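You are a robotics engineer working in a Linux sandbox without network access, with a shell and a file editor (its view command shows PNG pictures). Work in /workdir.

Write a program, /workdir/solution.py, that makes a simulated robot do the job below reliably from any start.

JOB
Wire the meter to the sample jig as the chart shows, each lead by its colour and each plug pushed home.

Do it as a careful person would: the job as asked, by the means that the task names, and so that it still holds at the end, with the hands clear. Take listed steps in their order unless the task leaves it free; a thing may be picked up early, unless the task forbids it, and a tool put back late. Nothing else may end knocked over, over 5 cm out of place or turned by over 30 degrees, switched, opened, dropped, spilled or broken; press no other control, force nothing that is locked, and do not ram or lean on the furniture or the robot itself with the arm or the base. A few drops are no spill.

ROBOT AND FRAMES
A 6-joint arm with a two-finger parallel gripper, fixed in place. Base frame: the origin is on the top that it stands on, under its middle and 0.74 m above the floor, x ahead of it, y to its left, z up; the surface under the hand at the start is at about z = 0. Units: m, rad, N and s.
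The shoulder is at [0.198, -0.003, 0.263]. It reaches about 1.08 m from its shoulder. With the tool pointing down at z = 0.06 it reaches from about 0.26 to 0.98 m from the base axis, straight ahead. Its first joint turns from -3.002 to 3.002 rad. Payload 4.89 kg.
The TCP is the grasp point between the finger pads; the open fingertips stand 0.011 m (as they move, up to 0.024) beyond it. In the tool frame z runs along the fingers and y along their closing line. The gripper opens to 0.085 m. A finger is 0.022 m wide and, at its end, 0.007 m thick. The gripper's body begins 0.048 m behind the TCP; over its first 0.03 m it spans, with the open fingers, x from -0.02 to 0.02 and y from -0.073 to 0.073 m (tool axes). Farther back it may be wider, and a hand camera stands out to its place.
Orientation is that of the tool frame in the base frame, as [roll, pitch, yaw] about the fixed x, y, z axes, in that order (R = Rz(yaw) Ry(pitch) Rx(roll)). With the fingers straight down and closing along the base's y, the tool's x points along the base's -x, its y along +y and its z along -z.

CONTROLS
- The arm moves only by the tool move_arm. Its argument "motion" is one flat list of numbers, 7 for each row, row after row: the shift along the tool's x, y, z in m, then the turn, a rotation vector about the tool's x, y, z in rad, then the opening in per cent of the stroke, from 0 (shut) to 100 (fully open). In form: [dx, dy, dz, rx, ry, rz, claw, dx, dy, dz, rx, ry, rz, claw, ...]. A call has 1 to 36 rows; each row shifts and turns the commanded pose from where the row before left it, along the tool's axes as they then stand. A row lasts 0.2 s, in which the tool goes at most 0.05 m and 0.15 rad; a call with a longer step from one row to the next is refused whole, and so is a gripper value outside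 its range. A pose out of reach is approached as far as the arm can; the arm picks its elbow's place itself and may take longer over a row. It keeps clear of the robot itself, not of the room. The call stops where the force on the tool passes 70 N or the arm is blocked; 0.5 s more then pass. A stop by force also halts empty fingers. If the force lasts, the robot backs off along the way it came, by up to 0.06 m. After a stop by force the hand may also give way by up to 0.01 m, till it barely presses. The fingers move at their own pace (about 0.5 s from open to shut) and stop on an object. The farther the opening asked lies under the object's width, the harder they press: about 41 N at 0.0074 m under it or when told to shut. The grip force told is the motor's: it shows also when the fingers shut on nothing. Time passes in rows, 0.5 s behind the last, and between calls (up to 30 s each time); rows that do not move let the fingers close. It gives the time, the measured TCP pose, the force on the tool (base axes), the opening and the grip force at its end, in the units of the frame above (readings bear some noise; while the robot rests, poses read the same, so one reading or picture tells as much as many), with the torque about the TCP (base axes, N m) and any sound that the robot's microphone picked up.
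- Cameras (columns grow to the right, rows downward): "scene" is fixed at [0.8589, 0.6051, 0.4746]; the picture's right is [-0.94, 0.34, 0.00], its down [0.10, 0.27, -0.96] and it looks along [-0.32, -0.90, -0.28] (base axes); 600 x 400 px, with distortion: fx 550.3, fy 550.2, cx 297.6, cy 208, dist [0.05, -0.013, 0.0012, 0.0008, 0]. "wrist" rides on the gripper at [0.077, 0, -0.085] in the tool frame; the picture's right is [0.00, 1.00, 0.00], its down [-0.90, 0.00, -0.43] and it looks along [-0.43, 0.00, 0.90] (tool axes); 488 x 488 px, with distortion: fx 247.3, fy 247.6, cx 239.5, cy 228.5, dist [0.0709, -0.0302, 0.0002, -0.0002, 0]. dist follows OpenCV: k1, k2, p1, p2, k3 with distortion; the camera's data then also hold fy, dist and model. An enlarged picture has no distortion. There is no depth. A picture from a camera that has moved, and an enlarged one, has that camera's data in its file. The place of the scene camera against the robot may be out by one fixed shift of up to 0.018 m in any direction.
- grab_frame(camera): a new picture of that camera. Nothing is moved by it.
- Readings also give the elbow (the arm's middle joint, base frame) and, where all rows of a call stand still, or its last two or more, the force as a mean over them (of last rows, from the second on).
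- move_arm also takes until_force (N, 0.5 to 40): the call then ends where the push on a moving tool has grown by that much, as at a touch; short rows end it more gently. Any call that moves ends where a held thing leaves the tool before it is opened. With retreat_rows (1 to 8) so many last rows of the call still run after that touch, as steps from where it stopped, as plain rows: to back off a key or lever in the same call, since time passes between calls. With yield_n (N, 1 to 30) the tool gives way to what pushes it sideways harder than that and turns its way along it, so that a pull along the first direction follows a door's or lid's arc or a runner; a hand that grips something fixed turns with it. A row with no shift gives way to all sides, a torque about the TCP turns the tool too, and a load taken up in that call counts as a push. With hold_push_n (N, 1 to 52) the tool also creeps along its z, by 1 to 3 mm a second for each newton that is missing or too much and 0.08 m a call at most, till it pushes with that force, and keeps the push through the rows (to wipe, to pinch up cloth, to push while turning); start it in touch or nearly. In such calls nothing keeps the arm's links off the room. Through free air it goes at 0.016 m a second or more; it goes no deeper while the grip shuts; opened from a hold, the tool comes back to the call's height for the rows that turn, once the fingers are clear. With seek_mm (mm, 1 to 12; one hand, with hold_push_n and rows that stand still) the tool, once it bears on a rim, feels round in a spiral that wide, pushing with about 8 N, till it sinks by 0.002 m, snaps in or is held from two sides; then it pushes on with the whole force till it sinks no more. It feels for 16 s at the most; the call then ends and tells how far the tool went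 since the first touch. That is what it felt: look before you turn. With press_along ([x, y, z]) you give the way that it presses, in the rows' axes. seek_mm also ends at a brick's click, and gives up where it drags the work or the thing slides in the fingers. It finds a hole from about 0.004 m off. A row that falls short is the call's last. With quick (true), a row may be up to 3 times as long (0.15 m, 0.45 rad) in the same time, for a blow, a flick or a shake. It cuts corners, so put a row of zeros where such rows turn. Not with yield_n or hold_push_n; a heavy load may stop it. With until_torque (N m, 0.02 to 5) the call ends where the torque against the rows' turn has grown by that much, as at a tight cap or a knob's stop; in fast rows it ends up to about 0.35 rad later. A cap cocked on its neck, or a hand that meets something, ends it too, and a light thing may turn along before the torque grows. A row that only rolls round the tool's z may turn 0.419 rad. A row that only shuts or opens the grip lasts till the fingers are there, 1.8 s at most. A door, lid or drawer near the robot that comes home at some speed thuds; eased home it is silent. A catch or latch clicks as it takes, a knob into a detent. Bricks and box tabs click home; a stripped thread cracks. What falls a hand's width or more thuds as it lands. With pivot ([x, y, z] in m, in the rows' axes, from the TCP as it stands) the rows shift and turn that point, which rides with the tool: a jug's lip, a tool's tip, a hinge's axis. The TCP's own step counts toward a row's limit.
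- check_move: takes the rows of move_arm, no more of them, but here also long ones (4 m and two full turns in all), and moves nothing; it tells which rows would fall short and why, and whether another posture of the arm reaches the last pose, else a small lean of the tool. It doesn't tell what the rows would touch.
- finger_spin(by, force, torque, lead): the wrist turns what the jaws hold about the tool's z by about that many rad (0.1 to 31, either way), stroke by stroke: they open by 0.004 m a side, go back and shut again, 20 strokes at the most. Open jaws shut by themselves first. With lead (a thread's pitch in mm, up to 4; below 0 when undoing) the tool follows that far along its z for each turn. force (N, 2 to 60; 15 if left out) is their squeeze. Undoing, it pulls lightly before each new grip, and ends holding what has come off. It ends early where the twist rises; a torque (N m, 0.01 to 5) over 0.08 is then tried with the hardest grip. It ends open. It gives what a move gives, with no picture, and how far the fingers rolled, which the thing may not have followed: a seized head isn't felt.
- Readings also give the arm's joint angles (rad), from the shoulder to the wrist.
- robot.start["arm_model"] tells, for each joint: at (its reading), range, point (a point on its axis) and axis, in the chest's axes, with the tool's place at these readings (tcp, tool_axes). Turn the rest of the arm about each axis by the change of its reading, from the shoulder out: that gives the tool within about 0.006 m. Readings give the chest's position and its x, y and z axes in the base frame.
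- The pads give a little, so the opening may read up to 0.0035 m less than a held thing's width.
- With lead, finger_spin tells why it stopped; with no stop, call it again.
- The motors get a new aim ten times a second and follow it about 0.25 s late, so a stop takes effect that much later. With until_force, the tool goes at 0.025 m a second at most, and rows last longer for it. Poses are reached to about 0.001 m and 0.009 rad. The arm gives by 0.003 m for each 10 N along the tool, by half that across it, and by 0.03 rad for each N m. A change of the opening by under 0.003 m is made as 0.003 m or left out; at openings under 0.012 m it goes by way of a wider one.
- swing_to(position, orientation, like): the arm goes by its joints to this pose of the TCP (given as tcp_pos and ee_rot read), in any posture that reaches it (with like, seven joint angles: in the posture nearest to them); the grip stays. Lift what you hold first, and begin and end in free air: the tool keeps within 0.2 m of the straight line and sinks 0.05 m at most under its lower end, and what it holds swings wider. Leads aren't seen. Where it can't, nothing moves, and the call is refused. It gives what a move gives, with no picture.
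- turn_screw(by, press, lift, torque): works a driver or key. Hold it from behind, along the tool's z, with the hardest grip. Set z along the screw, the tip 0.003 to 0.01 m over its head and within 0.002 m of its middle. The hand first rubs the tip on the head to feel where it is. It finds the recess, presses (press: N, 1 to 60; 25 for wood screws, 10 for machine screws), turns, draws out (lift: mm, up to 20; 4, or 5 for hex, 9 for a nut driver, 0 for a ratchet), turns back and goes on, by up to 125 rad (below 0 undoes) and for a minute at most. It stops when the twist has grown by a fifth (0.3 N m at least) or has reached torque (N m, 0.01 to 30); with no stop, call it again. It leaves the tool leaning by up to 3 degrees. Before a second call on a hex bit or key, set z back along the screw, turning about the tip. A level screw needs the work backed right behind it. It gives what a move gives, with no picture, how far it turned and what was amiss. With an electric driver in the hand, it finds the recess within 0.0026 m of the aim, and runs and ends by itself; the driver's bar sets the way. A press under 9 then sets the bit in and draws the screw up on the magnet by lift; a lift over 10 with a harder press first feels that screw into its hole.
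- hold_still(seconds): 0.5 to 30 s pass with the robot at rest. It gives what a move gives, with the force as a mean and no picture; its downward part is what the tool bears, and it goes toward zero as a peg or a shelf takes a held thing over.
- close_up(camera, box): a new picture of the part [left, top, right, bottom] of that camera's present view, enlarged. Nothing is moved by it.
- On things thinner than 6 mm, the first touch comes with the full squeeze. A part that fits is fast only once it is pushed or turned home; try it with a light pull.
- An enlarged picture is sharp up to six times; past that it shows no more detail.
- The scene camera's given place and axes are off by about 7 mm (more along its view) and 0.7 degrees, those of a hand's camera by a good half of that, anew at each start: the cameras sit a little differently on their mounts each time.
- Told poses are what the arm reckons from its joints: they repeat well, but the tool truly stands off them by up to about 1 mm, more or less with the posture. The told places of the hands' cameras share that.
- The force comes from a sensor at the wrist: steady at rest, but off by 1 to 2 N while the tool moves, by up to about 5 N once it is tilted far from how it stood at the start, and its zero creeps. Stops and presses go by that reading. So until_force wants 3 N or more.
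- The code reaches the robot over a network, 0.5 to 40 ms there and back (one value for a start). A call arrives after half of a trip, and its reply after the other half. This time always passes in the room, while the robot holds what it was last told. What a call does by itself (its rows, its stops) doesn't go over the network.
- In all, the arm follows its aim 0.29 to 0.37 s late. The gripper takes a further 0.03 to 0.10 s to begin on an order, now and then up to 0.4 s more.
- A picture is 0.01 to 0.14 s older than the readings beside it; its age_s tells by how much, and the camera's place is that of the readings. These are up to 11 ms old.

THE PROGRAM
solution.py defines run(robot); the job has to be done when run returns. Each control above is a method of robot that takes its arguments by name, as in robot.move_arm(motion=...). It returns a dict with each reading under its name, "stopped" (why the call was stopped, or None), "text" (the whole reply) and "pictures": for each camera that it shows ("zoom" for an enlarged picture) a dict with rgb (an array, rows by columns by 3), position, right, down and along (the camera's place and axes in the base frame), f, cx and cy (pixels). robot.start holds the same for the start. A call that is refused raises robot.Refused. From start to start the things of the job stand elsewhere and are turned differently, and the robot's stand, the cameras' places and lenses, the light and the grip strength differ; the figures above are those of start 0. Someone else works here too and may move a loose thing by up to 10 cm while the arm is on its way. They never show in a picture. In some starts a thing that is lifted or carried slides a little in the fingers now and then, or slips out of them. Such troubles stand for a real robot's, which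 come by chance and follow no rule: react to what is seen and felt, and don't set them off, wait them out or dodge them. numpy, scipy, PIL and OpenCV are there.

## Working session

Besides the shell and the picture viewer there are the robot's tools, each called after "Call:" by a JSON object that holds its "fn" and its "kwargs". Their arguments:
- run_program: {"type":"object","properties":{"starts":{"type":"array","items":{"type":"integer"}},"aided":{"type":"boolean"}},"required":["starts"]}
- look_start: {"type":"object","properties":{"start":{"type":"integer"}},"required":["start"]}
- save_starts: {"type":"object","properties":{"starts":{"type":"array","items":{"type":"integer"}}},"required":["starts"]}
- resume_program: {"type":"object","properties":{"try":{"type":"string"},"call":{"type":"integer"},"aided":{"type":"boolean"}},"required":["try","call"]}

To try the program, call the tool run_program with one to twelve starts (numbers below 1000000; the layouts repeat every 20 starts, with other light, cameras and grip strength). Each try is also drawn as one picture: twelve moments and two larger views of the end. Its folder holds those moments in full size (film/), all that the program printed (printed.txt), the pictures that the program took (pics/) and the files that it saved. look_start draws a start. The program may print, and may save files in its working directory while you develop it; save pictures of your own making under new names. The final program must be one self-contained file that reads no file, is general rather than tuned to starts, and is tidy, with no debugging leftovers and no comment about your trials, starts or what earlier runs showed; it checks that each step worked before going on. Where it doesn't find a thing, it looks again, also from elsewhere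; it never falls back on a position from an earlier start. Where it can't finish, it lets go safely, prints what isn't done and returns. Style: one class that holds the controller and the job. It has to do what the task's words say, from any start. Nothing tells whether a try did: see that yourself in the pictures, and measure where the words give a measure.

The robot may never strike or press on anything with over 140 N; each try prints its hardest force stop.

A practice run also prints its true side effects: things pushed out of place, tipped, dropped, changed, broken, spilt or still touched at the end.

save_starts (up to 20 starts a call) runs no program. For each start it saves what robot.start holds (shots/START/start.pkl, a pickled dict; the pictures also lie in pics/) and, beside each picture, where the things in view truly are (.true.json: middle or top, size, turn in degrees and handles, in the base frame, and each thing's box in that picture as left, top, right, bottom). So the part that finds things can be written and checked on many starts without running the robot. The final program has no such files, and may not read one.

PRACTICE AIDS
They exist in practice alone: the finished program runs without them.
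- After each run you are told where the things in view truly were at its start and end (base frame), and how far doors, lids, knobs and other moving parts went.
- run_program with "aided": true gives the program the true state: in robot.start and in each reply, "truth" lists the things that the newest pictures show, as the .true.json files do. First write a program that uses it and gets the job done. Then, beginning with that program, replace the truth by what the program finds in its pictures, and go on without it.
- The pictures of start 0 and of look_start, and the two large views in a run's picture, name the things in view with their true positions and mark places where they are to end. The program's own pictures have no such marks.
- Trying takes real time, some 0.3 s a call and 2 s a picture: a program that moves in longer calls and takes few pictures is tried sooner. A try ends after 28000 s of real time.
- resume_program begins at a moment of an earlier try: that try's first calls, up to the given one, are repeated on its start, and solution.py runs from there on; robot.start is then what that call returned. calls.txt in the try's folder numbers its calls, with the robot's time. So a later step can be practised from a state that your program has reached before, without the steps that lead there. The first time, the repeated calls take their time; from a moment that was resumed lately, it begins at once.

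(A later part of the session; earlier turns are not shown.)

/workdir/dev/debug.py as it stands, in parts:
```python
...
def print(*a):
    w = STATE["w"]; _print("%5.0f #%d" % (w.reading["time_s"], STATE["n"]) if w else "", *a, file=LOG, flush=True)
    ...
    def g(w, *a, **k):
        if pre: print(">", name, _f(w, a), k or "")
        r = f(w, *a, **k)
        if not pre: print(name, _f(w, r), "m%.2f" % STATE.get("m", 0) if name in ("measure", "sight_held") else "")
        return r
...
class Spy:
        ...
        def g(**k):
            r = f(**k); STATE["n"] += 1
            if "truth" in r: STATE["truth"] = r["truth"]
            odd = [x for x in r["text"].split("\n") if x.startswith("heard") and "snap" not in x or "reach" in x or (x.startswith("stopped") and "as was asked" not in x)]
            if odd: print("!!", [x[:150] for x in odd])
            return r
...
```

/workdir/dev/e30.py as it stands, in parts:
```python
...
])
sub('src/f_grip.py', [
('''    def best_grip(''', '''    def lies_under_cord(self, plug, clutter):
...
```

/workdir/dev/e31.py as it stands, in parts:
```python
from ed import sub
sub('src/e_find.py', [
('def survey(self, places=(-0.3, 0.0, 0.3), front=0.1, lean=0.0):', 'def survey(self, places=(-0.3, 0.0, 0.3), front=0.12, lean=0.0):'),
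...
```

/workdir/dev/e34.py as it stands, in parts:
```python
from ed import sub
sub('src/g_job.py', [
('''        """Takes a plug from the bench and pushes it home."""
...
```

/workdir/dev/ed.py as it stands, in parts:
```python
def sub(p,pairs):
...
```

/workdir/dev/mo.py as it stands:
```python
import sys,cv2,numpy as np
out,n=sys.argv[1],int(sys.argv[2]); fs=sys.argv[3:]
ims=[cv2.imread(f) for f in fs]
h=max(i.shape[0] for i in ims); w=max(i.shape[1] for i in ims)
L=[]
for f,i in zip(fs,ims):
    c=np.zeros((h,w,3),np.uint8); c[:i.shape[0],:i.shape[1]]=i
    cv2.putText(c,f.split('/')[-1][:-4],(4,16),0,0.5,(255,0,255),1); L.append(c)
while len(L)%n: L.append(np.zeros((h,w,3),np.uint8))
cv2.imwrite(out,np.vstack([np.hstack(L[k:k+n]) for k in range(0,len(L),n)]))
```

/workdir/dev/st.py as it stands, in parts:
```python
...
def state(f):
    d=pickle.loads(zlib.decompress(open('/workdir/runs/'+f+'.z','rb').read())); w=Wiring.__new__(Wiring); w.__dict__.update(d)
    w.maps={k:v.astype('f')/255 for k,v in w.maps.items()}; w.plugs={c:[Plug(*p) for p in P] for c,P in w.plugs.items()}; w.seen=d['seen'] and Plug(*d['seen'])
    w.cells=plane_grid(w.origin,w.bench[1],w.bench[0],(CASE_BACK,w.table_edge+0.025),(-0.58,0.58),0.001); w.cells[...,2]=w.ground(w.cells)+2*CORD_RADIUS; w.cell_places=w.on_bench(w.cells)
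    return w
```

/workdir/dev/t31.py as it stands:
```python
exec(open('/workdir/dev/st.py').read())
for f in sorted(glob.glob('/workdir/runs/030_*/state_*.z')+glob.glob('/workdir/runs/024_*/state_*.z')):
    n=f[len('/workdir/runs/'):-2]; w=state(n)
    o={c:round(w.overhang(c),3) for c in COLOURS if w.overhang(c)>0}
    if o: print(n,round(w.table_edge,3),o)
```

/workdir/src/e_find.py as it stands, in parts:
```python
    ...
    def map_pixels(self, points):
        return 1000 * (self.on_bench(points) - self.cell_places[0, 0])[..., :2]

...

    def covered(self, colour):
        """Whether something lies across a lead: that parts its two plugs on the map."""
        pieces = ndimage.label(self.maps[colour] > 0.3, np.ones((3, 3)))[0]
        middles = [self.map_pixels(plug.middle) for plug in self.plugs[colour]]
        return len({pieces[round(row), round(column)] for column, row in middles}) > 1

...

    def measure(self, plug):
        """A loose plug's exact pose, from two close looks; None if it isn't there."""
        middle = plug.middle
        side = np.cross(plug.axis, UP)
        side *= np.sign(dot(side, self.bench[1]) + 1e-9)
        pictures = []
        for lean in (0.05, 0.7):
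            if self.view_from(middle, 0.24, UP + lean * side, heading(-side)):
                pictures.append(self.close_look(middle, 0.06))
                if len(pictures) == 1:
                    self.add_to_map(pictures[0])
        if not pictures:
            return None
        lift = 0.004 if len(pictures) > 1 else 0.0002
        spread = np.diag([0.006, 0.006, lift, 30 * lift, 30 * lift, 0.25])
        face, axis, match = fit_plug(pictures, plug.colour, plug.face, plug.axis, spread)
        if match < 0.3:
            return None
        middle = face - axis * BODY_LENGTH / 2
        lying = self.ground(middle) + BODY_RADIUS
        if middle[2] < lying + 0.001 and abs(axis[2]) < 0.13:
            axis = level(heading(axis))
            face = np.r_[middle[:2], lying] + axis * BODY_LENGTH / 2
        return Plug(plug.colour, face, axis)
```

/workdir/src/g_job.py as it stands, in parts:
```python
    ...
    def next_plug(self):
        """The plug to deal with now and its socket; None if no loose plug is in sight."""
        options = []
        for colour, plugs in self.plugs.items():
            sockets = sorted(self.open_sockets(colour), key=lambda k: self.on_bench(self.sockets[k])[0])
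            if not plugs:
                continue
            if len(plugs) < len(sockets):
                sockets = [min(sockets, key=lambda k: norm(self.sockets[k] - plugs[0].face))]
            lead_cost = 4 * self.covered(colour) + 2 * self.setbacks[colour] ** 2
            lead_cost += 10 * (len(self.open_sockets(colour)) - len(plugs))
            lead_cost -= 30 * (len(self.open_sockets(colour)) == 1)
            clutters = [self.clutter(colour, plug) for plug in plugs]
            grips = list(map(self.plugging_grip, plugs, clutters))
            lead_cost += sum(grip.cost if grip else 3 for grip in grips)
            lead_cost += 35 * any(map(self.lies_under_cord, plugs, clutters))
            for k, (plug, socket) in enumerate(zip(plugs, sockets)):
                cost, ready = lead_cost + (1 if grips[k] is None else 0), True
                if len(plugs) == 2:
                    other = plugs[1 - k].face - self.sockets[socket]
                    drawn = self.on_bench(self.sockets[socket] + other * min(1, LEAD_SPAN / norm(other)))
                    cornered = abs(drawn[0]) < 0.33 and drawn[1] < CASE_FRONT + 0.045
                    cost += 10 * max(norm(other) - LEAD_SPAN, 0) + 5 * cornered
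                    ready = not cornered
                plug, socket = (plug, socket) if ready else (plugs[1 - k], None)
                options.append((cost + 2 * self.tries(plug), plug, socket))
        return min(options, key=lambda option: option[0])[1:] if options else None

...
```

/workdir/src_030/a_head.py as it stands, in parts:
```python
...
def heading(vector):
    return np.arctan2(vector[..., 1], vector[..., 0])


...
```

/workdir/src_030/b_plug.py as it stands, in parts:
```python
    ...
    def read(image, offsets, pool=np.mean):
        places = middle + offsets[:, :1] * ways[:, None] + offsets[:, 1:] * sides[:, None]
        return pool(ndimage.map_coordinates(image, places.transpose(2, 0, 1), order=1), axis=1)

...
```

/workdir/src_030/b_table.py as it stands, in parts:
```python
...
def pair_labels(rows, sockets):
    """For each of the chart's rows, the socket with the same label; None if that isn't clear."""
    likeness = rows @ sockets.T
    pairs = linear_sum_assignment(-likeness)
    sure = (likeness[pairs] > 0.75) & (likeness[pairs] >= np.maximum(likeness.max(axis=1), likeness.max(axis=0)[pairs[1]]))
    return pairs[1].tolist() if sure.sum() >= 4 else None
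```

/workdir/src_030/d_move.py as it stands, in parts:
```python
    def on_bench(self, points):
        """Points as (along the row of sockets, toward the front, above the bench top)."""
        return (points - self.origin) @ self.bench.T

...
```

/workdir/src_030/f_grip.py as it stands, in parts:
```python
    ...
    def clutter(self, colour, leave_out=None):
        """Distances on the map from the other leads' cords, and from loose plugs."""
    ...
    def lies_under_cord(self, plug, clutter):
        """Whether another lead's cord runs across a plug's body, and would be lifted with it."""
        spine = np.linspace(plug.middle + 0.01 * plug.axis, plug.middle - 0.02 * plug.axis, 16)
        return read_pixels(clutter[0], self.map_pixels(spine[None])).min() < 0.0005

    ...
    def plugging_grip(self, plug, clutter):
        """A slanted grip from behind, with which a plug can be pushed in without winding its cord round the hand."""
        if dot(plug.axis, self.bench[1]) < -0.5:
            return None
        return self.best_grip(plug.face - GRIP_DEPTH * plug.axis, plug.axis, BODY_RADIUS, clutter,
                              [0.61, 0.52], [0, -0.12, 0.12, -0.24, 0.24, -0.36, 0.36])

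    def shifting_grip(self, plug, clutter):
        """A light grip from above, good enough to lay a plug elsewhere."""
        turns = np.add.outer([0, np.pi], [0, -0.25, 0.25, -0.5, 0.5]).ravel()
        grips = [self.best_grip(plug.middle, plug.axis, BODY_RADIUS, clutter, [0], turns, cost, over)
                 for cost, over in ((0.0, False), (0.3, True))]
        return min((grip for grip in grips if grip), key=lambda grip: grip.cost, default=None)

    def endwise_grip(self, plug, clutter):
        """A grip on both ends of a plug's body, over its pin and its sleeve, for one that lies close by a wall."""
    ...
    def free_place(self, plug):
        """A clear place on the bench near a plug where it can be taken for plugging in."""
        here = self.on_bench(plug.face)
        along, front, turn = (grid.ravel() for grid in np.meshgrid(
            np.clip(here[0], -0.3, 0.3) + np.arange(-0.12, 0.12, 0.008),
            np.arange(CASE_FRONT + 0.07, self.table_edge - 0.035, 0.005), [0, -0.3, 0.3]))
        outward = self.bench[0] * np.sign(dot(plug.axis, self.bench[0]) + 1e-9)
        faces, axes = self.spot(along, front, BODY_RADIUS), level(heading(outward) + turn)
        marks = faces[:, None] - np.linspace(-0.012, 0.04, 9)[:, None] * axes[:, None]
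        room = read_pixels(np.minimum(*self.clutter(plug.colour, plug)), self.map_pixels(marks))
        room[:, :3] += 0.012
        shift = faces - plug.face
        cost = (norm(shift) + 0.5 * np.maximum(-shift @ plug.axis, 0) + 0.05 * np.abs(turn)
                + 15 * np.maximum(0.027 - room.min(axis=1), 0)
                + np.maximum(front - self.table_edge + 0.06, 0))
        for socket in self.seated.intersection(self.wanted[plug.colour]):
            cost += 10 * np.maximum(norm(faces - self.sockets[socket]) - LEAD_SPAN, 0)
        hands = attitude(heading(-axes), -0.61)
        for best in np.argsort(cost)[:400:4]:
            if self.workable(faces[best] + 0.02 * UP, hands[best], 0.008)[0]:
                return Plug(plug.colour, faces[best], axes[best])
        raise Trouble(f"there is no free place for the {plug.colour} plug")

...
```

```bash
cd /workdir; cat > dev/e32.py <<'E'
from ed import sub
sub('src/e_find.py', [
(('    def covered(self, colour):', '    def measure(self, plug):'), '''    def pieces(self, colour):
        """A lead's unbroken pieces on the map, numbered, and the numbers of those with its loose plugs."""
        pieces = ndimage.label(self.maps[colour] > 0.3, np.ones((3, 3)))[0]
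        middles = [self.map_pixels(plug.middle) for plug in self.plugs[colour]]
        return pieces, {pieces[round(row), round(column)] for column, row in middles}

    def covered(self, colour):
        """Whether something lies across a lead: that parts its two plugs on the map."""
        return len(self.pieces(colour)[1]) > 1

    def overhang(self, colour):
        """The width of a loop that a lead has hanging off the bench's front edge."""
        pieces, own = self.pieces(colour)
        rim = np.abs(self.cell_places[..., 1] - self.table_edge + 0.011) < 0.002
        along = self.cell_places[rim & np.isin(pieces, list(own - {0})), 0]
        return np.diff(np.sort(along)).max(initial=0.0)

'''),
])
E
cd dev; python e32.py; cd ..; sed -i 's/>0}/>0.005}/' dev/t31.py; python dev/t31.py
```

```text
024_start50/state_451 0.268 {'red': np.float64(0.087)}
024_start50/state_503 0.268 {'red': np.float64(0.096)}
030_start62/state_050 0.267 {'blue': np.float64(0.174)}
030_start62/state_107 0.267 {'red': np.float64(0.01), 'blue': np.float64(0.179)}
```

```bash
cd /workdir; cat > dev/e33.py <<'E'
from ed import sub
sub('src/g_job.py', [
("lead_cost = 4 * self.covered(colour) + 2 * self.setbacks[colour] ** 2\n", "lead_cost = 4 * self.covered(colour) - 100 * self.overhang(colour) + 2 * self.setbacks[colour] ** 2\n"),
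])
sub('src/f_grip.py', [
("+ np.maximum(front - self.table_edge + 0.06, 0))", "+ np.maximum(front - self.table_edge + 0.06, 0) + 10 * self.overhang(plug.colour) * front)"),
])
E
cd dev; python e33.py; cd ..; cat > dev/t33.py <<'E'
exec(open('/workdir/dev/st.py').read())
w=state('030_start62/state_050'); w.tried=[]
def f(p): return p.colour,(w.on_bench(p.face)*1000).round(),np.degrees(heading(w.bench@p.axis)).round()
p,s=w.next_plug(); print(f(p),s)
for p in w.plugs['blue']:
    c=w.clutter('blue',p); print(f(p),[g and round(g.cost,2) for g in (w.plugging_grip(p,c),w.shifting_grip(p,c),w.endwise_grip(p,c))], w.lies_under_cord(p,c), f(w.free_place(p)))
E
python dev/t33.py
```

```text
('blue', array([-322.,  206.,    6.]), np.float64(175.0)) 2
('blue', array([-322.,  206.,    6.]), np.float64(175.0)) [None, None, None] False ('blue', array([-332.,  115.,    6.]), np.float64(-180.0))
('blue', array([187., 224.,   6.]), np.float64(-40.0)) [None, np.float64(0.04), 1.0] False ('blue', array([123., 140.,   6.]), np.float64(-0.0))
```

```bash
cd /workdir; for s in 71:983 73:214 75:973; do d=runs/030_start${s%:*}; n=$(grep -n "didn't go in" $d/log.txt | head -1 | cut -d: -f1); echo == $d; sed -n "$((n-14)),$((n+8))p" $d/log.txt | cut -c1-160; done; grep -c "enter" runs/030_start*/log.txt
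```

```text
== runs/030_start71
  908 #606 free_place green([  0 115   6] h0 p0) 
  917 #612 take 0.0128 
  917 #612 in_hand held(green f=[-14.5  -0.   24.4] tilt=75.8) 
  919 #613 > lay_down (held(green f=[-14.5  -0.   24.4] tilt=75.8), green([  0 115   6] h0 p0), 0.0050) 
  948 #633 survey {'gre': (1, 0)}
  948 #633 next_plug (green([  4 121   6] h20 p0), 7) 
  955 #639 measure green([  3 120   5] h18 p-9) m0.72
  955 #639 > plug_in (green([  3 120   5] h18 p-9), grip(c0.00 [-23 111  29] o19.5)) {'socket': 7}
  959 #642 top 7 None
  968 #648 take 0.0128 
  968 #648 in_hand held(green f=[-9.2 -0.  34.8] tilt=46.1) 
  974 #652 sight_held held(green f=[-6.1  0.1 37.4] tilt=36.0) m0.60
  974 #652 free_place green([150 150   6] h0 p0) 
  974 #652 > lay_down (held(green f=[-6.1  0.1 37.4] tilt=36.0), green([150 150   6] h0 p0), 0.0600) 
  983 #656 Setback: the green plug didn't go in.
 1008 #674 survey {'gre': (1, 0)}
 1008 #674 next_plug (green([149 156   6] h20 p0), 7) 
 1016 #680 measure green([148 155   6] h17 p0) m0.72
 1016 #680 > plug_in (green([148 155   6] h17 p0), grip(c0.00 [121 146  27] o19.5)) {'socket': 7}
 1019 #683 top 7 None
 1028 #689 take 0.0128 
 1028 #689 in_hand held(green f=[-10.8   0.   32.8] tilt=55.0) 
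 1034 #693 sight_held held(green f=[-10.3  -0.8  33.9] tilt=53.2) m0.73
== runs/030_start73
   84 #63 sight_held held(black f=[-8.7  0.6 31.8] tilt=52.2) m0.68
   87 #66 ring 3 [-0.9 -0.4]
  109 #77 enter -0.0032 
  115 #82 sight_held held(black f=[-8.6  0.5 30.1] tilt=54.5) m0.68
  118 #85 ring 3 None
  141 #96 enter -0.0028 
  148 #101 sight_held held(black f=[-9.6  0.5 27.4] tilt=60.8) m0.72
  151 #104 ring 3 None
  168 #115 enter -0.0031 
  174 #120 sight_held held(black f=[-9.4  0.6 28. ] tilt=60.5) m0.72
  178 #123 ring 3 None
  201 #134 enter -0.0034 
  204 #136 free_place black([-105  120    6] h-180 p0) 
  204 #136 > lay_down (held(black f=[-9.4  0.6 28. ] tilt=60.5), black([-105  120    6] h-180 p0), 0.0600) 
  214 #140 Setback: the black plug didn't go in.
  240 #158 survey {'red': (2, 0), 'yel': (2, 0), 'blu': (2, 0), 'bla': (2, 0), 'gre': (2, 1)}
  240 #158 next_plug (blue([-293  153    6] h-180 p0), 2) 
  249 #164 measure blue([-293  154    6] h179 p0) m0.64
  249 #164 > plug_in (blue([-293  154    6] h179 p0), grip(c0.54 [-265  153   27] o21.6)) {'socket': 2}
  253 #167 top 2 None
  262 #173 take 0.0128 
  262 #173 in_hand held(blue f=[-11.6  -0.   32.3] tilt=55.2) 
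  268 #177 sight_held held(blue f=[-11.2   0.5  33.6] tilt=52.7) m0.71
== runs/030_start75
  885 #617 sight_held held(green f=[-6.9  1.8 39.8] tilt=52.1) m0.56
  888 #620 enter 0.0003 
  895 #625 sight_held held(green f=[-7.1  2.  40.6] tilt=51.0) m0.54
  898 #628 ring 4 None
  898 #629 sight_held held(green f=[-7.2  1.5 40.1] tilt=52.8) m0.50
  921 #640 sight_held held(green f=[-6.9  1.8 40. ] tilt=52.2) m0.56
  924 #643 enter 0.0005 
  931 #648 sight_held held(green f=[-7.2  1.9 40.8] tilt=51.1) m0.54
  934 #651 ring 4 [ 0.2 -1. ]
  934 #652 sight_held held(green f=[-7.5  1.9 40.3] tilt=53.4) m0.49
  956 #663 sight_held held(green f=[-7.   1.8 40.3] tilt=52.5) m0.57
  960 #666 enter 0.0007 
  963 #668 free_place green([-60 150   6] h-180 p0) 
  963 #668 > lay_down (held(green f=[-7.2  1.9 40.8] tilt=51.1), green([-60 150   6] h-180 p0), 0.0600) 
  973 #672 Setback: the green plug didn't go in.
  999 #690 survey {'gre': (2, 1)}
  999 #690 next_plug (green([-58 146   6] h-165 p0), 4) 
 1006 #696 measure green([-59 148   6] h-167 p0) m0.71
 1006 #696 > plug_in (green([-59 148   6] h-167 p0), grip(c0.00 [-31 154  27] o19.5)) {'socket': 4}
 1009 #699 top 4 None
 1018 #705 take 0.0127 
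 1018 #705 in_hand held(green f=[-11.7  -0.   32.3] tilt=55.1) 
 1025 #709 sight_held held(green f=[-11.1   0.6  33.3] tilt=52.7) m0.73
runs/030_start60/log.txt:10
runs/030_start61/log.txt:10
runs/030_start62/log.txt:8
runs/030_start64/log.txt:10
runs/030_start67/log.txt:11
runs/030_start71/log.txt:10
runs/030_start72/log.txt:11
runs/030_start73/log.txt:14
runs/030_start74/log.txt:10
runs/030_start75/log.txt:15
runs/030_start77/log.txt:10
runs/030_start79/log.txt:10
```

```bash
cd /workdir; sed -n 1,9p runs/030_start73/log.txt | cut -c1-150; grep -n -B12 "#617 sight" runs/030_start75/log.txt | cut -c1-150; python dev/mo.py o.png 3 runs/030_start73/fit_063.jpg runs/030_start73/ring_066.jpg runs/030_start73/fit_082.jpg runs/030_start75/fit_625.jpg runs/030_start75/ring_628.jpg runs/030_start75/fit_640.jpg
```

```text
   54 #44 survey {'red': (2, 0), 'yel': (2, 0), 'blu': (2, 0), 'bla': (2, 0), 'gre': (2, 0)}
   54 #44 next_plug (black([-387   83    6] h-175 p0), 3) 
   64 #50 measure black([-386   82    6] h-177 p0) m0.55
   64 #50 > plug_in (black([-386   82    6] h-177 p0), grip(c0.00 [-358   84   27] o19.5)) {'socket': 3}
   68 #53 top 3 None
   78 #59 take 0.0128 
   78 #59 in_hand held(black f=[-11.4   0.   32.6] tilt=55.1) 
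   84 #63 sight_held held(black f=[-8.7  0.6 31.8] tilt=52.2) m0.68
   87 #66 ring 3 [-0.9 -0.4]
136-  805 #566 > plug_in (green([-302   72    6] h-178 p0), grip(c1.59 [-276   79   30] o26.9)) {'socket': 4}
137-  809 #569 top 4 [ 0.4 -0.9]
138-  818 #575 take 0.0125 
139-  818 #575 in_hand held(green f=[-8.9  0.  35.8] tilt=58.6) 
140-  825 #579 sight_held held(green f=[-6.3  1.6 40.3] tilt=48.5) m0.53
141-  828 #582 ring 4 [ 0.2 -1. ]
142-  828 #583 sight_held held(green f=[-7.   1.9 39.5] tilt=51.2) m0.56
143-  850 #594 sight_held held(green f=[-7.1  2.  39.3] tilt=52.5) m0.57
144-  853 #597 enter 0.0002 
145-  860 #602 sight_held held(green f=[-6.4  1.6 40.5] tilt=49.1) m0.52
146-  863 #605 ring 4 [ 0.2 -1. ]
147-  863 #606 sight_held held(green f=[-6.9  1.7 39.8] tilt=51.4) m0.51
148:  885 #617 sight_held held(green f=[-6.9  1.8 39.8] tilt=52.1) m0.56
```

View /workdir/o.png

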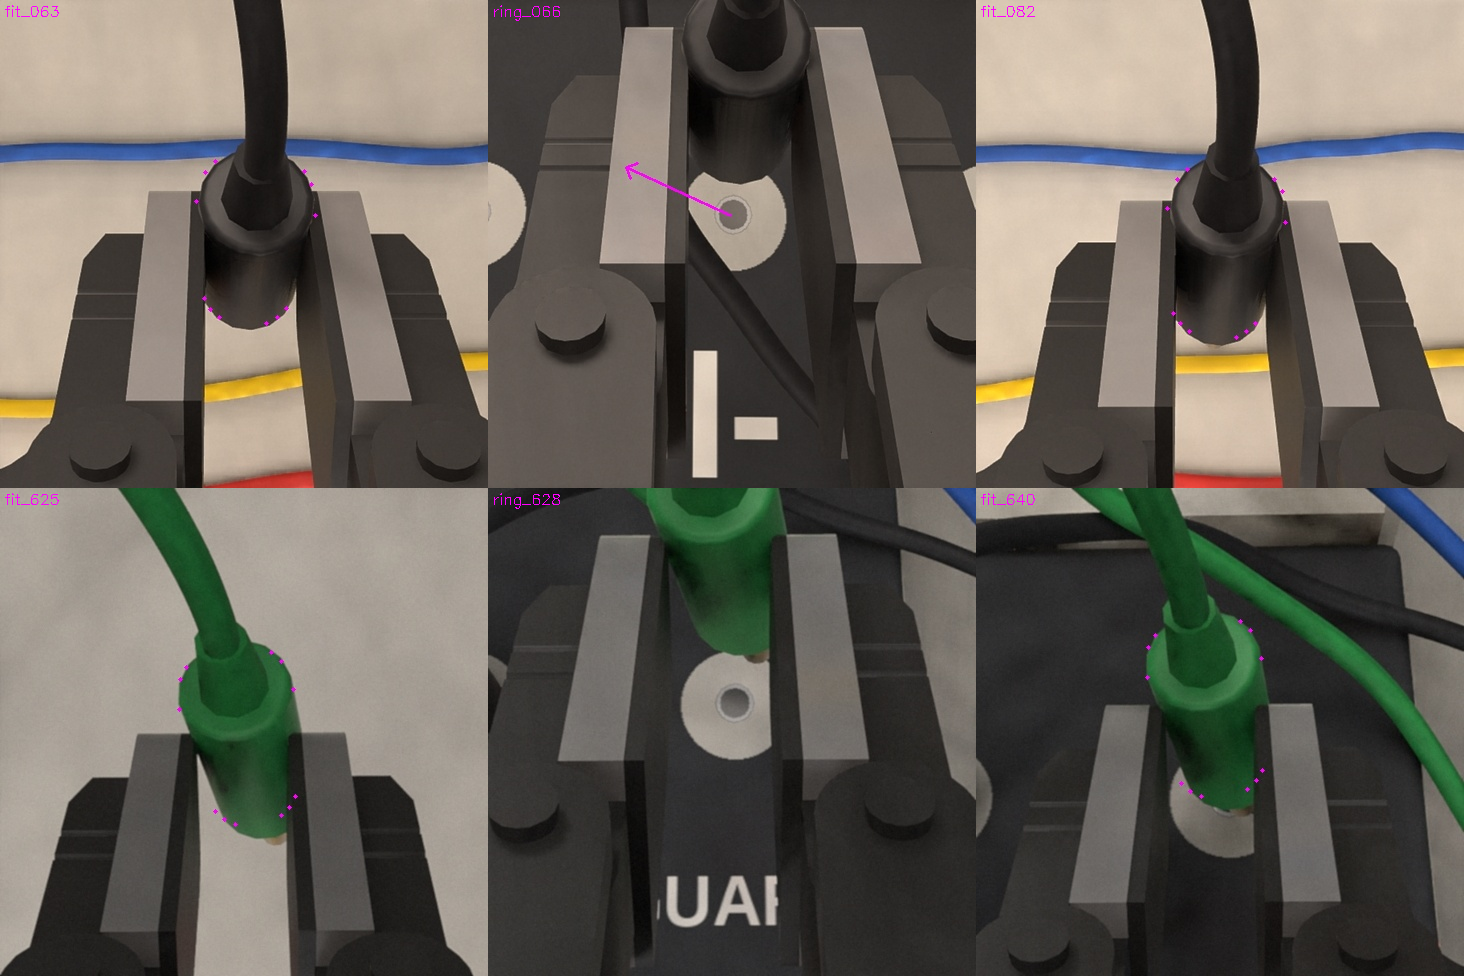

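```bash
cd /workdir; cat > dev/e34.py <<'E'
from ed import sub
sub('src/g_job.py', [
("""                cost, ready = lead_cost + (1 if grips[k] is None else 0), True
""", """                cost, ready = lead_cost, True
                if grips[k] is None:
                    cost += 1 if self.shifting_grip(plug, clutters[k]) else 3
"""),
])
sub('src/b_table.py', [
("""    sure = (likeness[pairs] > 0.75) & (likeness[pairs] >= np.maximum(likeness.max(axis=1), likeness.max(axis=0)[pairs[1]]))
""", """    rivals = np.maximum(likeness.max(axis=1), likeness.max(axis=0)[pairs[1]])
    sure = (likeness[pairs] > 0.75) & (likeness[pairs] >= rivals)
"""),
])
E
cd dev; python e34.py; cd ..; python dev/t33.py; awk 'length>120{print FILENAME": "FNR}' src/*; ./build.sh dev dev/lim.py; cat dev/lim.py
```

```text
('blue', array([187., 224.,   6.]), np.float64(-40.0)) 8
('blue', array([-322.,  206.,    6.]), np.float64(175.0)) [None, None, None] False ('blue', array([-332.,  115.,    6.]), np.float64(-180.0))
('blue', array([187., 224.,   6.]), np.float64(-40.0)) [None, np.float64(0.04), 1.0] False ('blue', array([123., 140.,   6.]), np.float64(-0.0))
1674 solution.py
LIMIT=1600; SETBACKS=6
```

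Call:
{"fn": "run_program", "kwargs": {"starts": [82,102,122,142,83,90,110,84,92,98,96,99]}}

```text
start 82: the program ran to its end; ended at 1057 s after 721 calls; force stops 0; side effects: none; picture: runs/031_start82/film.png
truly, at the start (base frame, m): red lead middle [0.574, -0.362, 0.003]; red plug middle [0.612, -0.612, 0.006], turned 166.0 degrees; red plug middle [0.522, -0.109, 0.006], turned -1.0 degrees; yellow lead middle [0.566, -0.462, 0.004]; yellow plug middle [0.568, -0.727, 0.006], turned -180.0 degrees; yellow plug middle [0.572, -0.2, 0.006], turned 12.0 degrees; blue lead middle [0.624, -0.506, 0.002]; blue plug middle [0.586, -0.761, 0.006], turned -173.0 degrees; blue plug middle [0.612, -0.272, 0.006], turned 41.0 degrees; black lead middle [0.464, -0.549, 0.003]; black plug middle [0.434, -0.816, 0.007], turned -24.0 degrees; black plug middle [0.494, -0.283, 0.007], turned 178.0 degrees; green lead middle [0.442, -0.401, 0.003]; green plug middle [0.479, -0.664, 0.007], turned -164.0 degrees; green plug middle [0.428, -0.134, 0.006], turned 2.0 degrees
truly, at the end (base frame, m): red lead middle [0.401, -0.531, 0.06]; red plug middle [0.38, -0.69, 0.062], turned 130.0 degrees; red plug middle [0.38, -0.39, 0.062], turned 2.0 degrees; yellow lead middle [0.361, -0.517, 0.088]; yellow plug middle [0.38, -0.645, 0.062], turned -110.0 degrees; yellow plug middle [0.38, -0.345, 0.062], turned -16.0 degrees; blue lead middle [0.311, -0.428, 0.084]; blue plug middle [0.38, -0.6, 0.062], turned 178.0 degrees; blue plug middle [0.38, -0.255, 0.062], turned -10.0 degrees; black lead middle [0.387, -0.405, 0.075]; black plug middle [0.38, -0.555, 0.062], turned -180.0 degrees; black plug middle [0.38, -0.21, 0.062], turned -62.0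 degrees; green lead middle [0.365, -0.386, 0.093]; green plug middle [0.379, -0.51, 0.062], turned -58.0 degrees; green plug middle [0.38, -0.3, 0.062], turned 135.0 degrees
seated 10 real 2167 {'red': 0, 'yellow': 0, 'blue': 0, 'green': 0, 'black': 0}

start 102: the program ran to its end; ended at 1200 s after 787 calls; force stops 0; side effects: none; picture: runs/031_start102/film.png
truly, at the start (base frame, m): red lead middle [0.574, -0.362, 0.003]; red plug middle [0.613, -0.612, 0.006], turned 166.0 degrees; red plug middle [0.522, -0.109, 0.006], turned -1.0 degrees; yellow lead middle [0.567, -0.462, 0.004]; yellow plug middle [0.568, -0.727, 0.006], turned -180.0 degrees; yellow plug middle [0.572, -0.199, 0.006], turned 12.0 degrees; blue lead middle [0.624, -0.506, 0.002]; blue plug middle [0.587, -0.761, 0.006], turned -173.0 degrees; blue plug middle [0.612, -0.272, 0.006], turned 41.0 degrees; black lead middle [0.464, -0.549, 0.003]; black plug middle [0.434, -0.815, 0.007], turned -24.0 degrees; black plug middle [0.494, -0.283, 0.007], turned 178.0 degrees; green lead middle [0.442, -0.401, 0.003]; green plug middle [0.479, -0.664, 0.007], turned -164.0 degrees; green plug middle [0.428, -0.134, 0.006], turned 2.0 degrees
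truly, at the end (base frame, m): red lead middle [0.402, -0.529, 0.059]; red plug middle [0.38, -0.69, 0.062], turned 124.0 degrees; red plug middle [0.38, -0.39, 0.062], turned 2.0 degrees; yellow lead middle [0.361, -0.517, 0.088]; yellow plug middle [0.38, -0.645, 0.062], turned -114.0 degrees; yellow plug middle [0.38, -0.345, 0.062], turned -15.0 degrees; blue lead middle [0.316, -0.428, 0.091]; blue plug middle [0.38, -0.6, 0.062], turned 172.0 degrees; blue plug middle [0.38, -0.255, 0.062], turned -9.0 degrees; black lead middle [0.392, -0.408, 0.087]; black plug middle [0.38, -0.555, 0.062], turned -179.0 degrees; black plug middle [0.38, -0.21, 0.062], turned -45.0 degrees; green lead middle [0.399, -0.397, 0.064]; green plug middle [0.38, -0.51, 0.062], turned -92.0 degrees; green plug middle [0.38, -0.3, 0.062], turned -40.0 degrees
seated 10 real 2335 {'red': 0, 'yellow': 0, 'blue': 0, 'green': 0, 'black': 0}

start 122: the program ran to its end; ended at 1192 s after 796 calls; force stops 0; side effects: none; picture: runs/031_start122/film.png
truly, at the start (base frame, m): red lead middle [0.574, -0.362, 0.003]; red plug middle [0.613, -0.612, 0.006], turned 166.0 degrees; red plug middle [0.522, -0.109, 0.006], turned -1.0 degrees; yellow lead middle [0.567, -0.462, 0.004]; yellow plug middle [0.568, -0.727, 0.006], turned -180.0 degrees; yellow plug middle [0.572, -0.199, 0.006], turned 12.0 degrees; blue lead middle [0.624, -0.506, 0.002]; blue plug middle [0.587, -0.761, 0.006], turned -173.0 degrees; blue plug middle [0.612, -0.272, 0.006], turned 41.0 degrees; black lead middle [0.464, -0.549, 0.003]; black plug middle [0.434, -0.815, 0.007], turned -24.0 degrees; black plug middle [0.494, -0.283, 0.007], turned 178.0 degrees; green lead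 middle [0.442, -0.401, 0.003]; green plug middle [0.479, -0.664, 0.007], turned -164.0 degrees; green plug middle [0.428, -0.134, 0.006], turned 2.0 degrees; wiring chart middle [0.084, -0.481, 0.133], turned 83.0 degrees
truly, at the end (base frame, m): red lead middle [0.401, -0.527, 0.063]; red plug middle [0.38, -0.69, 0.062], turned 131.0 degrees; red plug middle [0.38, -0.39, 0.062], turned 1.0 degrees; yellow lead middle [0.374, -0.52, 0.087]; yellow plug middle [0.38, -0.645, 0.062], turned -116.0 degrees; yellow plug middle [0.38, -0.345, 0.062], turned -14.0 degrees; blue lead middle [0.339, -0.413, 0.088]; blue plug middle [0.38, -0.6, 0.062], turned -81.0 degrees; blue plug middle [0.38, -0.255, 0.062], turned 102.0 degrees; black lead middle [0.391, -0.41, 0.084]; black plug middle [0.38, -0.555, 0.062], turned -178.0 degrees; black plug middle [0.38, -0.21, 0.062], turned -62.0 degrees; green lead middle [0.4, -0.396, 0.064]; green plug middle [0.38, -0.51, 0.062], turned -65.0 degrees; green plug middle [0.38, -0.3, 0.062], turned -64.0 degrees
seated 10 real 2474 {'red': 0, 'yellow': 0, 'blue': 0, 'green': 0, 'black': 0}

start 142: the program ran to its end; ended at 889 s after 604 calls; force stops 0; side effects: rt blue lead a on the floor; rt blue lead b on the floor; picture: runs/031_start142/film.png
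truly, at the start (base frame, m): red lead middle [0.574, -0.362, 0.003]; red plug middle [0.613, -0.612, 0.006], turned 166.0 degrees; red plug middle [0.522, -0.109, 0.006], turned -1.0 degrees; yellow lead middle [0.567, -0.462, 0.004]; yellow plug middle [0.568, -0.727, 0.006], turned -180.0 degrees; yellow plug middle [0.572, -0.199, 0.006], turned 12.0 degrees; blue lead middle [0.624, -0.506, 0.002]; blue plug middle [0.587, -0.761, 0.006], turned -173.0 degrees; blue plug middle [0.612, -0.272, 0.006], turned 41.0 degrees; black lead middle [0.464, -0.549, 0.003]; black plug middle [0.434, -0.815, 0.007], turned -24.0 degrees; black plug middle [0.494, -0.283, 0.007], turned 178.0 degrees; green lead middle [0.442, -0.401, 0.003]; green plug middle [0.479, -0.664, 0.007], turned -164.0 degrees; green plug middle [0.428, -0.134, 0.006], turned 2.0 degrees
truly, at the end (base frame, m): red lead middle [0.409, -0.537, 0.057]; red plug middle [0.38, -0.69, 0.062], turned 112.0 degrees; red plug middle [0.38, -0.39, 0.062], turned 2.0 degrees; yellow lead middle [0.42, -0.481, 0.06]; yellow plug middle [0.38, -0.645, 0.062], turned 62.0 degrees; yellow plug middle [0.361, -0.367, 0.057], turned -28.0 degrees; black lead middle [0.427, -0.55, 0.044]; black plug middle [0.38, -0.555, 0.062], turned -173.0 degrees; black plug middle [0.454, -0.341, 0.006], turned 8.0 degrees; green lead middle [0.444, -0.401, 0.005]; green plug middle [0.483, -0.664, 0.007], turned -169.0 degrees; green plug middle [0.429, -0.133, 0.007], turned 2.0 degrees
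seated 4 real 1594 {'red': 0, 'yellow': 5, 'blue': 0, 'green': 0, 'black': 2}

start 83: the program ran to its end; ended at 1015 s after 691 calls; force stops 0; side effects: none; picture: runs/031_start83/film.png
truly, at the start (base frame, m): red lead middle [0.519, -0.426, 0.003]; red plug middle [0.514, -0.694, 0.006], turned 179.0 degrees; red plug middle [0.526, -0.158, 0.006], turned -1.0 degrees; yellow lead middle [0.473, -0.365, 0.003]; yellow plug middle [0.468, -0.633, 0.006], turned -2.0 degrees; yellow plug middle [0.477, -0.097, 0.006], turned 180.0 degrees; blue lead middle [0.436, -0.466, 0.005]; blue plug middle [0.387, -0.727, 0.006], turned 179.0 degrees; blue plug middle [0.54, -0.221, 0.006], turned -32.0 degrees; black lead middle [0.391, -0.367, 0.003]; black plug middle [0.403, -0.633, 0.007], turned 178.0 degrees; black plug middle [0.406, -0.101, 0.007], turned 171.0 degrees; green lead middle [0.362, -0.359, 0.003]; green plug middle [0.352, -0.627, 0.007], turned -178.0 degrees; green plug middle [0.372, -0.091, 0.007], turned -121.0 degrees; wiring chart middle [-0.027, -0.445, 0.133], turned 76.0 degrees
truly, at the end (base frame, m): red lead middle [0.282, -0.509, 0.098]; red plug middle [0.28, -0.64, 0.062], turned -130.0 degrees; red plug middle [0.28, -0.34, 0.062], turned 1.0 degrees; yellow lead middle [0.24, -0.455, 0.097]; yellow plug middle [0.28, -0.595, 0.062], turned -145.0 degrees; yellow plug middle [0.28, -0.295, 0.062], turned 2.0 degrees; blue lead middle [0.29, -0.367, 0.069]; blue plug middle [0.28, -0.55, 0.062], turned -171.0 degrees; blue plug middle [0.28, -0.205, 0.062], turned -14.0 degrees; black lead middle [0.277, -0.321, 0.09]; black plug middle [0.28, -0.505, 0.062], turned -177.0 degrees; black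 plug middle [0.28, -0.16, 0.062], turned -61.0 degrees; green lead middle [0.291, -0.319, 0.087]; green plug middle [0.28, -0.46, 0.062], turned 178.0 degrees; green plug middle [0.28, -0.25, 0.062], turned -59.0 degrees
seated 10 real 2094 {'red': 0, 'yellow': 0, 'blue': 0, 'green': 0, 'black': 0}

start 90: the program ran to its end; ended at 1206 s after 779 calls; force stops 0; side effects: none; picture: runs/031_start90/film.png
truly, at the start (base frame, m): red lead middle [0.517, -0.57, 0.003]; red plug middle [0.418, -0.807, 0.006], turned 146.0 degrees; red plug middle [0.511, -0.309, 0.006], turned 12.0 degrees; yellow lead middle [0.452, -0.535, 0.004]; yellow plug middle [0.463, -0.793, 0.007], turned -10.0 degrees; yellow plug middle [0.455, -0.276, 0.006], turned 168.0 degrees; blue lead middle [0.483, -0.458, 0.003]; blue plug middle [0.495, -0.723, 0.01], turned -171.0 degrees; blue plug middle [0.518, -0.193, 0.006], turned -12.0 degrees; black lead middle [0.357, -0.378, 0.003]; black plug middle [0.376, -0.642, 0.007], turned -167.0 degrees; black plug middle [0.321, -0.122, 0.007], turned 27.0 degrees; green lead middle [0.374, -0.461, 0.003]; green plug middle [0.372, -0.729, 0.007], turned -176.0 degrees; green plug middle [0.376, -0.193, 0.007], turned -9.0 degrees
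truly, at the end (base frame, m): red lead middle [0.313, -0.534, 0.06]; red plug middle [0.28, -0.69, 0.062], turned 169.0 degrees; red plug middle [0.28, -0.39, 0.062], turned -33.0 degrees; yellow lead middle [0.316, -0.51, 0.057]; yellow plug middle [0.28, -0.645, 0.062], turned 170.0 degrees; yellow plug middle [0.28, -0.345, 0.062], turned -3.0 degrees; blue lead middle [0.303, -0.427, 0.079]; blue plug middle [0.28, -0.6, 0.062], turned -75.0 degrees; blue plug middle [0.28, -0.255, 0.062], turned -163.0 degrees; black lead middle [0.219, -0.389, 0.12]; black plug middle [0.28, -0.555, 0.062], turned -136.0 degrees; black plug middle [0.28, -0.21, 0.062], turned -1.0 degrees; green lead middle [0.285, -0.421, 0.063]; green plug middle [0.28, -0.51, 0.062], turned 170.0 degrees; green plug middle [0.28, -0.3, 0.062], turned 117.0 degrees
seated 10 real 2694 {'red': 0, 'yellow': 0, 'blue': 0, 'green': 0, 'black': 0}

start 110: the program crashed; ended at 3 s after 3 calls; force stops 0; side effects: none; picture: runs/031_start110/film.png
truly, at the start (base frame, m): red lead middle [0.517, -0.57, 0.003]; red plug middle [0.418, -0.807, 0.006], turned 146.0 degrees; red plug middle [0.511, -0.309, 0.006], turned 12.0 degrees; yellow lead middle [0.452, -0.535, 0.004]; yellow plug middle [0.463, -0.793, 0.007], turned -10.0 degrees; yellow plug middle [0.455, -0.276, 0.006], turned 168.0 degrees; blue lead middle [0.483, -0.458, 0.003]; blue plug middle [0.495, -0.723, 0.01], turned -171.0 degrees; blue plug middle [0.518, -0.193, 0.006], turned -12.0 degrees; black lead middle [0.357, -0.378, 0.003]; black plug middle [0.376, -0.642, 0.007], turned -167.0 degrees; black plug middle [0.321, -0.122, 0.007], turned 27.0 degrees; green lead middle [0.374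, -0.461, 0.003]; green plug middle [0.372, -0.729, 0.007], turned -176.0 degrees; green plug middle [0.376, -0.193, 0.007], turned -9.0 degrees; wiring chart middle [-0.077, -0.543, 0.133], turned 68.0 degrees
truly, at the end (base frame, m): red lead middle [0.517, -0.57, 0.003]; red plug middle [0.418, -0.807, 0.006], turned 146.0 degrees; red plug middle [0.511, -0.309, 0.006], turned 12.0 degrees; yellow lead middle [0.452, -0.535, 0.004]; yellow plug middle [0.463, -0.793, 0.007], turned -10.0 degrees; yellow plug middle [0.455, -0.276, 0.006], turned 168.0 degrees; blue lead middle [0.483, -0.458, 0.003]; blue plug middle [0.495, -0.723, 0.01], turned -171.0 degrees; blue plug middle [0.518, -0.193, 0.006], turned -12.0 degrees; black lead middle [0.357, -0.378, 0.003]; black plug middle [0.376, -0.642, 0.007], turned -167.0 degrees; black plug middle [0.321, -0.122, 0.007], turned 27.0 degrees; green lead middle [0.374, -0.461, 0.003]; green plug middle [0.372, -0.729, 0.007], turned -176.0 degrees; green plug middle [0.376, -0.193, 0.007], turned -9.0 degrees; wiring chart middle [-0.077, -0.543, 0.133], turned 68.0 degrees
Traceback (most recent call last):
  File "solution.py", line 1672, in run
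    print("end", w.wanted, w.sockets[[2, 7]].ravel(), w.table_edge); _print("seated", len(w.seated), "real %d" % (time.time() - t0), w.setbacks)
                           ~~~~~~~~~^^^^^^^^
TypeError: 'NoneType' object is not subscriptable

start 84: the program ran to its end; ended at 1275 s after 810 calls; force stops 0; side effects: none; picture: runs/031_start84/film.png
truly, at the start (base frame, m): red lead middle [0.559, -0.532, 0.003]; red plug middle [0.542, -0.799, 0.007], turned -12.0 degrees; red plug middle [0.575, -0.264, 0.007], turned -119.0 degrees; yellow lead middle [0.396, -0.395, 0.026]; yellow plug middle [0.434, -0.637, 0.006], turned 31.0 degrees; yellow plug middle [0.435, -0.143, 0.006], turned -2.0 degrees; blue lead middle [0.404, -0.549, 0.004]; blue plug middle [0.373, -0.81, 0.006], turned -7.0 degrees; blue plug middle [0.52, -0.321, 0.007], turned 132.0 degrees; black lead middle [0.456, -0.472, 0.004]; black plug middle [0.457, -0.738, 0.006], turned 5.0 degrees; black plug middle [0.465, -0.205, 0.006], turned 179.0 degrees; green lead middle [0.443, -0.585, 0.003]; green plug middle [0.487, -0.849, 0.007], turned -163.0 degrees; green plug middle [0.395, -0.322, 0.007], turned -170.0 degrees; wiring chart middle [0.037, -0.607, 0.133], turned 101.0 degrees
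truly, at the end (base frame, m): red lead middle [0.26, -0.604, 0.11]; red plug middle [0.33, -0.74, 0.062], turned -129.0 degrees; red plug middle [0.33, -0.44, 0.062], turned -2.0 degrees; yellow lead middle [0.326, -0.502, 0.075]; yellow plug middle [0.33, -0.695, 0.062], turned -67.0 degrees; yellow plug middle [0.33, -0.395, 0.062], turned -12.0 degrees; blue lead middle [0.315, -0.486, 0.088]; blue plug middle [0.33, -0.65, 0.062], turned 159.0 degrees; blue plug middle [0.33, -0.305, 0.062], turned 46.0 degrees; black lead middle [0.322, -0.449, 0.121]; black plug middle [0.33, -0.605, 0.062], turned -136.0 degrees; black plug middle [0.33, -0.26, 0.062], turned 7.0 degrees; green lead middle [0.351, -0.508, 0.074]; green plug middle [0.33, -0.56, 0.062], turned -177.0 degrees; green plug middle [0.33, -0.35, 0.062], turned -61.0 degrees
seated 10 real 2412 {'red': 0, 'yellow': 1, 'blue': 0, 'green': 0, 'black': 0}

start 92: the program ran to its end; ended at 1054 s after 715 calls; force stops 0; side effects: none; picture: runs/031_start92/film.png
truly, at the start (base frame, m): red lead middle [0.529, -0.534, 0.003]; red plug middle [0.508, -0.801, 0.007], turned -18.0 degrees; red plug middle [0.551, -0.267, 0.007], turned -84.0 degrees; yellow lead middle [0.522, -0.414, 0.003]; yellow plug middle [0.514, -0.681, 0.006], turned -3.0 degrees; yellow plug middle [0.53, -0.146, 0.006], turned 179.0 degrees; blue lead middle [0.481, -0.417, 0.003]; blue plug middle [0.469, -0.685, 0.006], turned -3.0 degrees; blue plug middle [0.493, -0.15, 0.006], turned 178.0 degrees; black lead middle [0.448, -0.549, 0.005]; black plug middle [0.416, -0.784, 0.006], turned 26.0 degrees; black plug middle [0.425, -0.328, 0.006], turned -138.0 degrees; green lead middle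 [0.417, -0.472, 0.003]; green plug middle [0.436, -0.739, 0.007], turned 180.0 degrees; green plug middle [0.398, -0.204, 0.007], turned 0.0 degrees
truly, at the end (base frame, m): red lead middle [0.262, -0.556, 0.102]; red plug middle [0.33, -0.69, 0.062], turned -117.0 degrees; red plug middle [0.33, -0.39, 0.062], turned -5.0 degrees; yellow lead middle [0.354, -0.5, 0.063]; yellow plug middle [0.33, -0.645, 0.062], turned 167.0 degrees; yellow plug middle [0.33, -0.345, 0.062], turned 2.0 degrees; blue lead middle [0.319, -0.44, 0.086]; blue plug middle [0.33, -0.6, 0.062], turned -144.0 degrees; blue plug middle [0.33, -0.255, 0.062], turned -1.0 degrees; black lead middle [0.337, -0.415, 0.093]; black plug middle [0.33, -0.555, 0.062], turned -179.0 degrees; black plug middle [0.33, -0.21, 0.062], turned -155.0 degrees; green lead middle [0.342, -0.413, 0.073]; green plug middle [0.33, -0.51, 0.062], turned 180.0 degrees; green plug middle [0.33, -0.3, 0.062], turned 33.0 degrees
seated 10 real 2077 {'red': 0, 'yellow': 0, 'blue': 0, 'green': 0, 'black': 1}

start 98: the program ran to its end; ended at 993 s after 658 calls; force stops 0; side effects: none; picture: runs/031_start98/film.png
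truly, at the start (base frame, m): red lead middle [0.502, -0.58, 0.003]; red plug middle [0.454, -0.841, 0.006], turned 2.0 degrees; red plug middle [0.523, -0.316, 0.006], turned -174.0 degrees; yellow lead middle [0.553, -0.473, 0.003]; yellow plug middle [0.56, -0.741, 0.006], turned 1.0 degrees; yellow plug middle [0.545, -0.205, 0.006], turned -176.0 degrees; blue lead middle [0.487, -0.498, 0.004]; blue plug middle [0.516, -0.762, 0.006], turned -171.0 degrees; blue plug middle [0.487, -0.232, 0.006], turned 2.0 degrees; black lead middle [0.406, -0.414, 0.004]; black plug middle [0.424, -0.68, 0.006], turned -3.0 degrees; black plug middle [0.391, -0.148, 0.006], turned -175.0 degrees; green lead middle [0.419, -0.538, 0.003]; green plug middle [0.392, -0.796, 0.007], turned -170.0 degrees; green plug middle [0.418, -0.284, 0.006], turned 22.0 degrees
truly, at the end (base frame, m): red lead middle [0.329, -0.611, 0.091]; red plug middle [0.33, -0.74, 0.062], turned -99.0 degrees; red plug middle [0.33, -0.44, 0.062], turned 2.0 degrees; yellow lead middle [0.263, -0.565, 0.094]; yellow plug middle [0.33, -0.695, 0.062], turned -152.0 degrees; yellow plug middle [0.33, -0.395, 0.062], turned 8.0 degrees; blue lead middle [0.344, -0.471, 0.084]; blue plug middle [0.33, -0.65, 0.064], turned -177.0 degrees; blue plug middle [0.33, -0.305, 0.062], turned -61.0 degrees; black lead middle [0.268, -0.441, 0.104]; black plug middle [0.33, -0.605, 0.062], turned -128.0 degrees; black plug middle [0.33, -0.26, 0.062], turned 10.0 degrees; green lead middle [0.342, -0.496, 0.085]; green plug middle [0.33, -0.56, 0.062], turned -114.0 degrees; green plug middle [0.33, -0.35, 0.062], turned 2.0 degrees
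seated 10 real 1993 {'red': 0, 'yellow': 0, 'blue': 0, 'green': 0, 'black': 0}

start 96: the program ran to its end; ended at 1050 s after 699 calls; force stops 0; side effects: none; picture: runs/031_start96/film.png
truly, at the start (base frame, m): red lead middle [0.613, -0.476, 0.003]; red plug middle [0.605, -0.744, 0.007], turned -10.0 degrees; red plug middle [0.62, -0.208, 0.007], turned -117.0 degrees; yellow lead middle [0.511, -0.342, 0.004]; yellow plug middle [0.555, -0.605, 0.006], turned 6.0 degrees; yellow plug middle [0.477, -0.078, 0.006], turned -172.0 degrees; blue lead middle [0.433, -0.358, 0.003]; blue plug middle [0.432, -0.626, 0.006], turned -1.0 degrees; blue plug middle [0.433, -0.09, 0.006], turned -179.0 degrees; black lead middle [0.517, -0.422, 0.003]; black plug middle [0.507, -0.68, 0.007], turned -171.0 degrees; black plug middle [0.532, -0.171, 0.007], turned 20.0 degrees; green lead middle [0.468, -0.556, 0.003]; green plug middle [0.489, -0.823, 0.007], turned -172.0 degrees; green plug middle [0.447, -0.289, 0.007], turned -4.0 degrees; wiring chart middle [0.017, -0.438, 0.133], turned 90.0 degrees
truly, at the end (base frame, m): red lead middle [0.368, -0.558, 0.098]; red plug middle [0.38, -0.69, 0.062], turned -121.0 degrees; red plug middle [0.38, -0.39, 0.062], turned -2.0 degrees; yellow lead middle [0.369, -0.461, 0.073]; yellow plug middle [0.38, -0.645, 0.062], turned -24.0 degrees; yellow plug middle [0.38, -0.345, 0.062], turned 6.0 degrees; blue lead middle [0.388, -0.402, 0.095]; blue plug middle [0.38, -0.6, 0.062], turned 107.0 degrees; blue plug middle [0.38, -0.255, 0.062], turned 4.0 degrees; black lead middle [0.375, -0.377, 0.099]; black plug middle [0.38, -0.555, 0.062], turned 178.0 degrees; black plug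 middle [0.38, -0.21, 0.062], turned -48.0 degrees; green lead middle [0.401, -0.46, 0.074]; green plug middle [0.38, -0.51, 0.062], turned -175.0 degrees; green plug middle [0.38, -0.3, 0.062], turned -57.0 degrees
seated 10 real 2093 {'red': 0, 'yellow': 0, 'blue': 0, 'green': 0, 'black': 0}

start 99: the program ran to its end; ended at 1025 s after 696 calls; force stops 0; side effects: none; picture: runs/031_start99/film.png
truly, at the start (base frame, m): red lead middle [0.718, 0.082, 0.003]; red plug middle [0.913, -0.102, 0.007], turned 39.0 degrees; red plug middle [0.522, 0.265, 0.007], turned -69.0 degrees; yellow lead middle [0.776, -0.044, 0.003]; yellow plug middle [0.975, -0.223, 0.006], turned 48.0 degrees; yellow plug middle [0.576, 0.135, 0.006], turned -131.0 degrees; blue lead middle [0.703, -0.013, 0.003]; blue plug middle [0.892, -0.203, 0.006], turned 45.0 degrees; blue plug middle [0.513, 0.176, 0.006], turned -134.0 degrees; black lead middle [0.694, -0.071, 0.003]; black plug middle [0.882, -0.262, 0.007], turned -129.0 degrees; black plug middle [0.505, 0.119, 0.007], turned -132.0 degrees; green lead middle [0.595, -0.05, 0.003]; green plug middle [0.782, -0.242, 0.007], turned -135.0 degrees; green plug middle [0.407, 0.141, 0.007], turned 39.0 degrees; wiring chart middle [0.389, -0.309, 0.133], turned 132.0 degrees
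truly, at the end (base frame, m): red lead middle [0.605, -0.239, 0.125]; red plug middle [0.757, -0.29, 0.062], turned -113.0 degrees; red plug middle [0.544, -0.078, 0.062], turned 44.0 degrees; yellow lead middle [0.621, -0.122, 0.077]; yellow plug middle [0.725, -0.258, 0.062], turned -139.0 degrees; yellow plug middle [0.513, -0.046, 0.062], turned 12.0 degrees; blue lead middle [0.56, -0.1, 0.09]; blue plug middle [0.693, -0.226, 0.062], turned -136.0 degrees; blue plug middle [0.449, 0.018, 0.062], turned -17.0 degrees; black lead middle [0.534, -0.093, 0.082]; black plug middle [0.661, -0.194, 0.062], turned -135.0 degrees; black plug middle [0.417, 0.05, 0.062], turned 97.0 degrees; green lead middle [0.548, -0.07, 0.08]; green plug middle [0.629, -0.163, 0.062], turned -138.0 degrees; green plug middle [0.481, -0.014, 0.062], turned 27.0 degrees
seated 10 real 2050 {'red': 0, 'yellow': 0, 'blue': 0, 'green': 0, 'black': 0}
```

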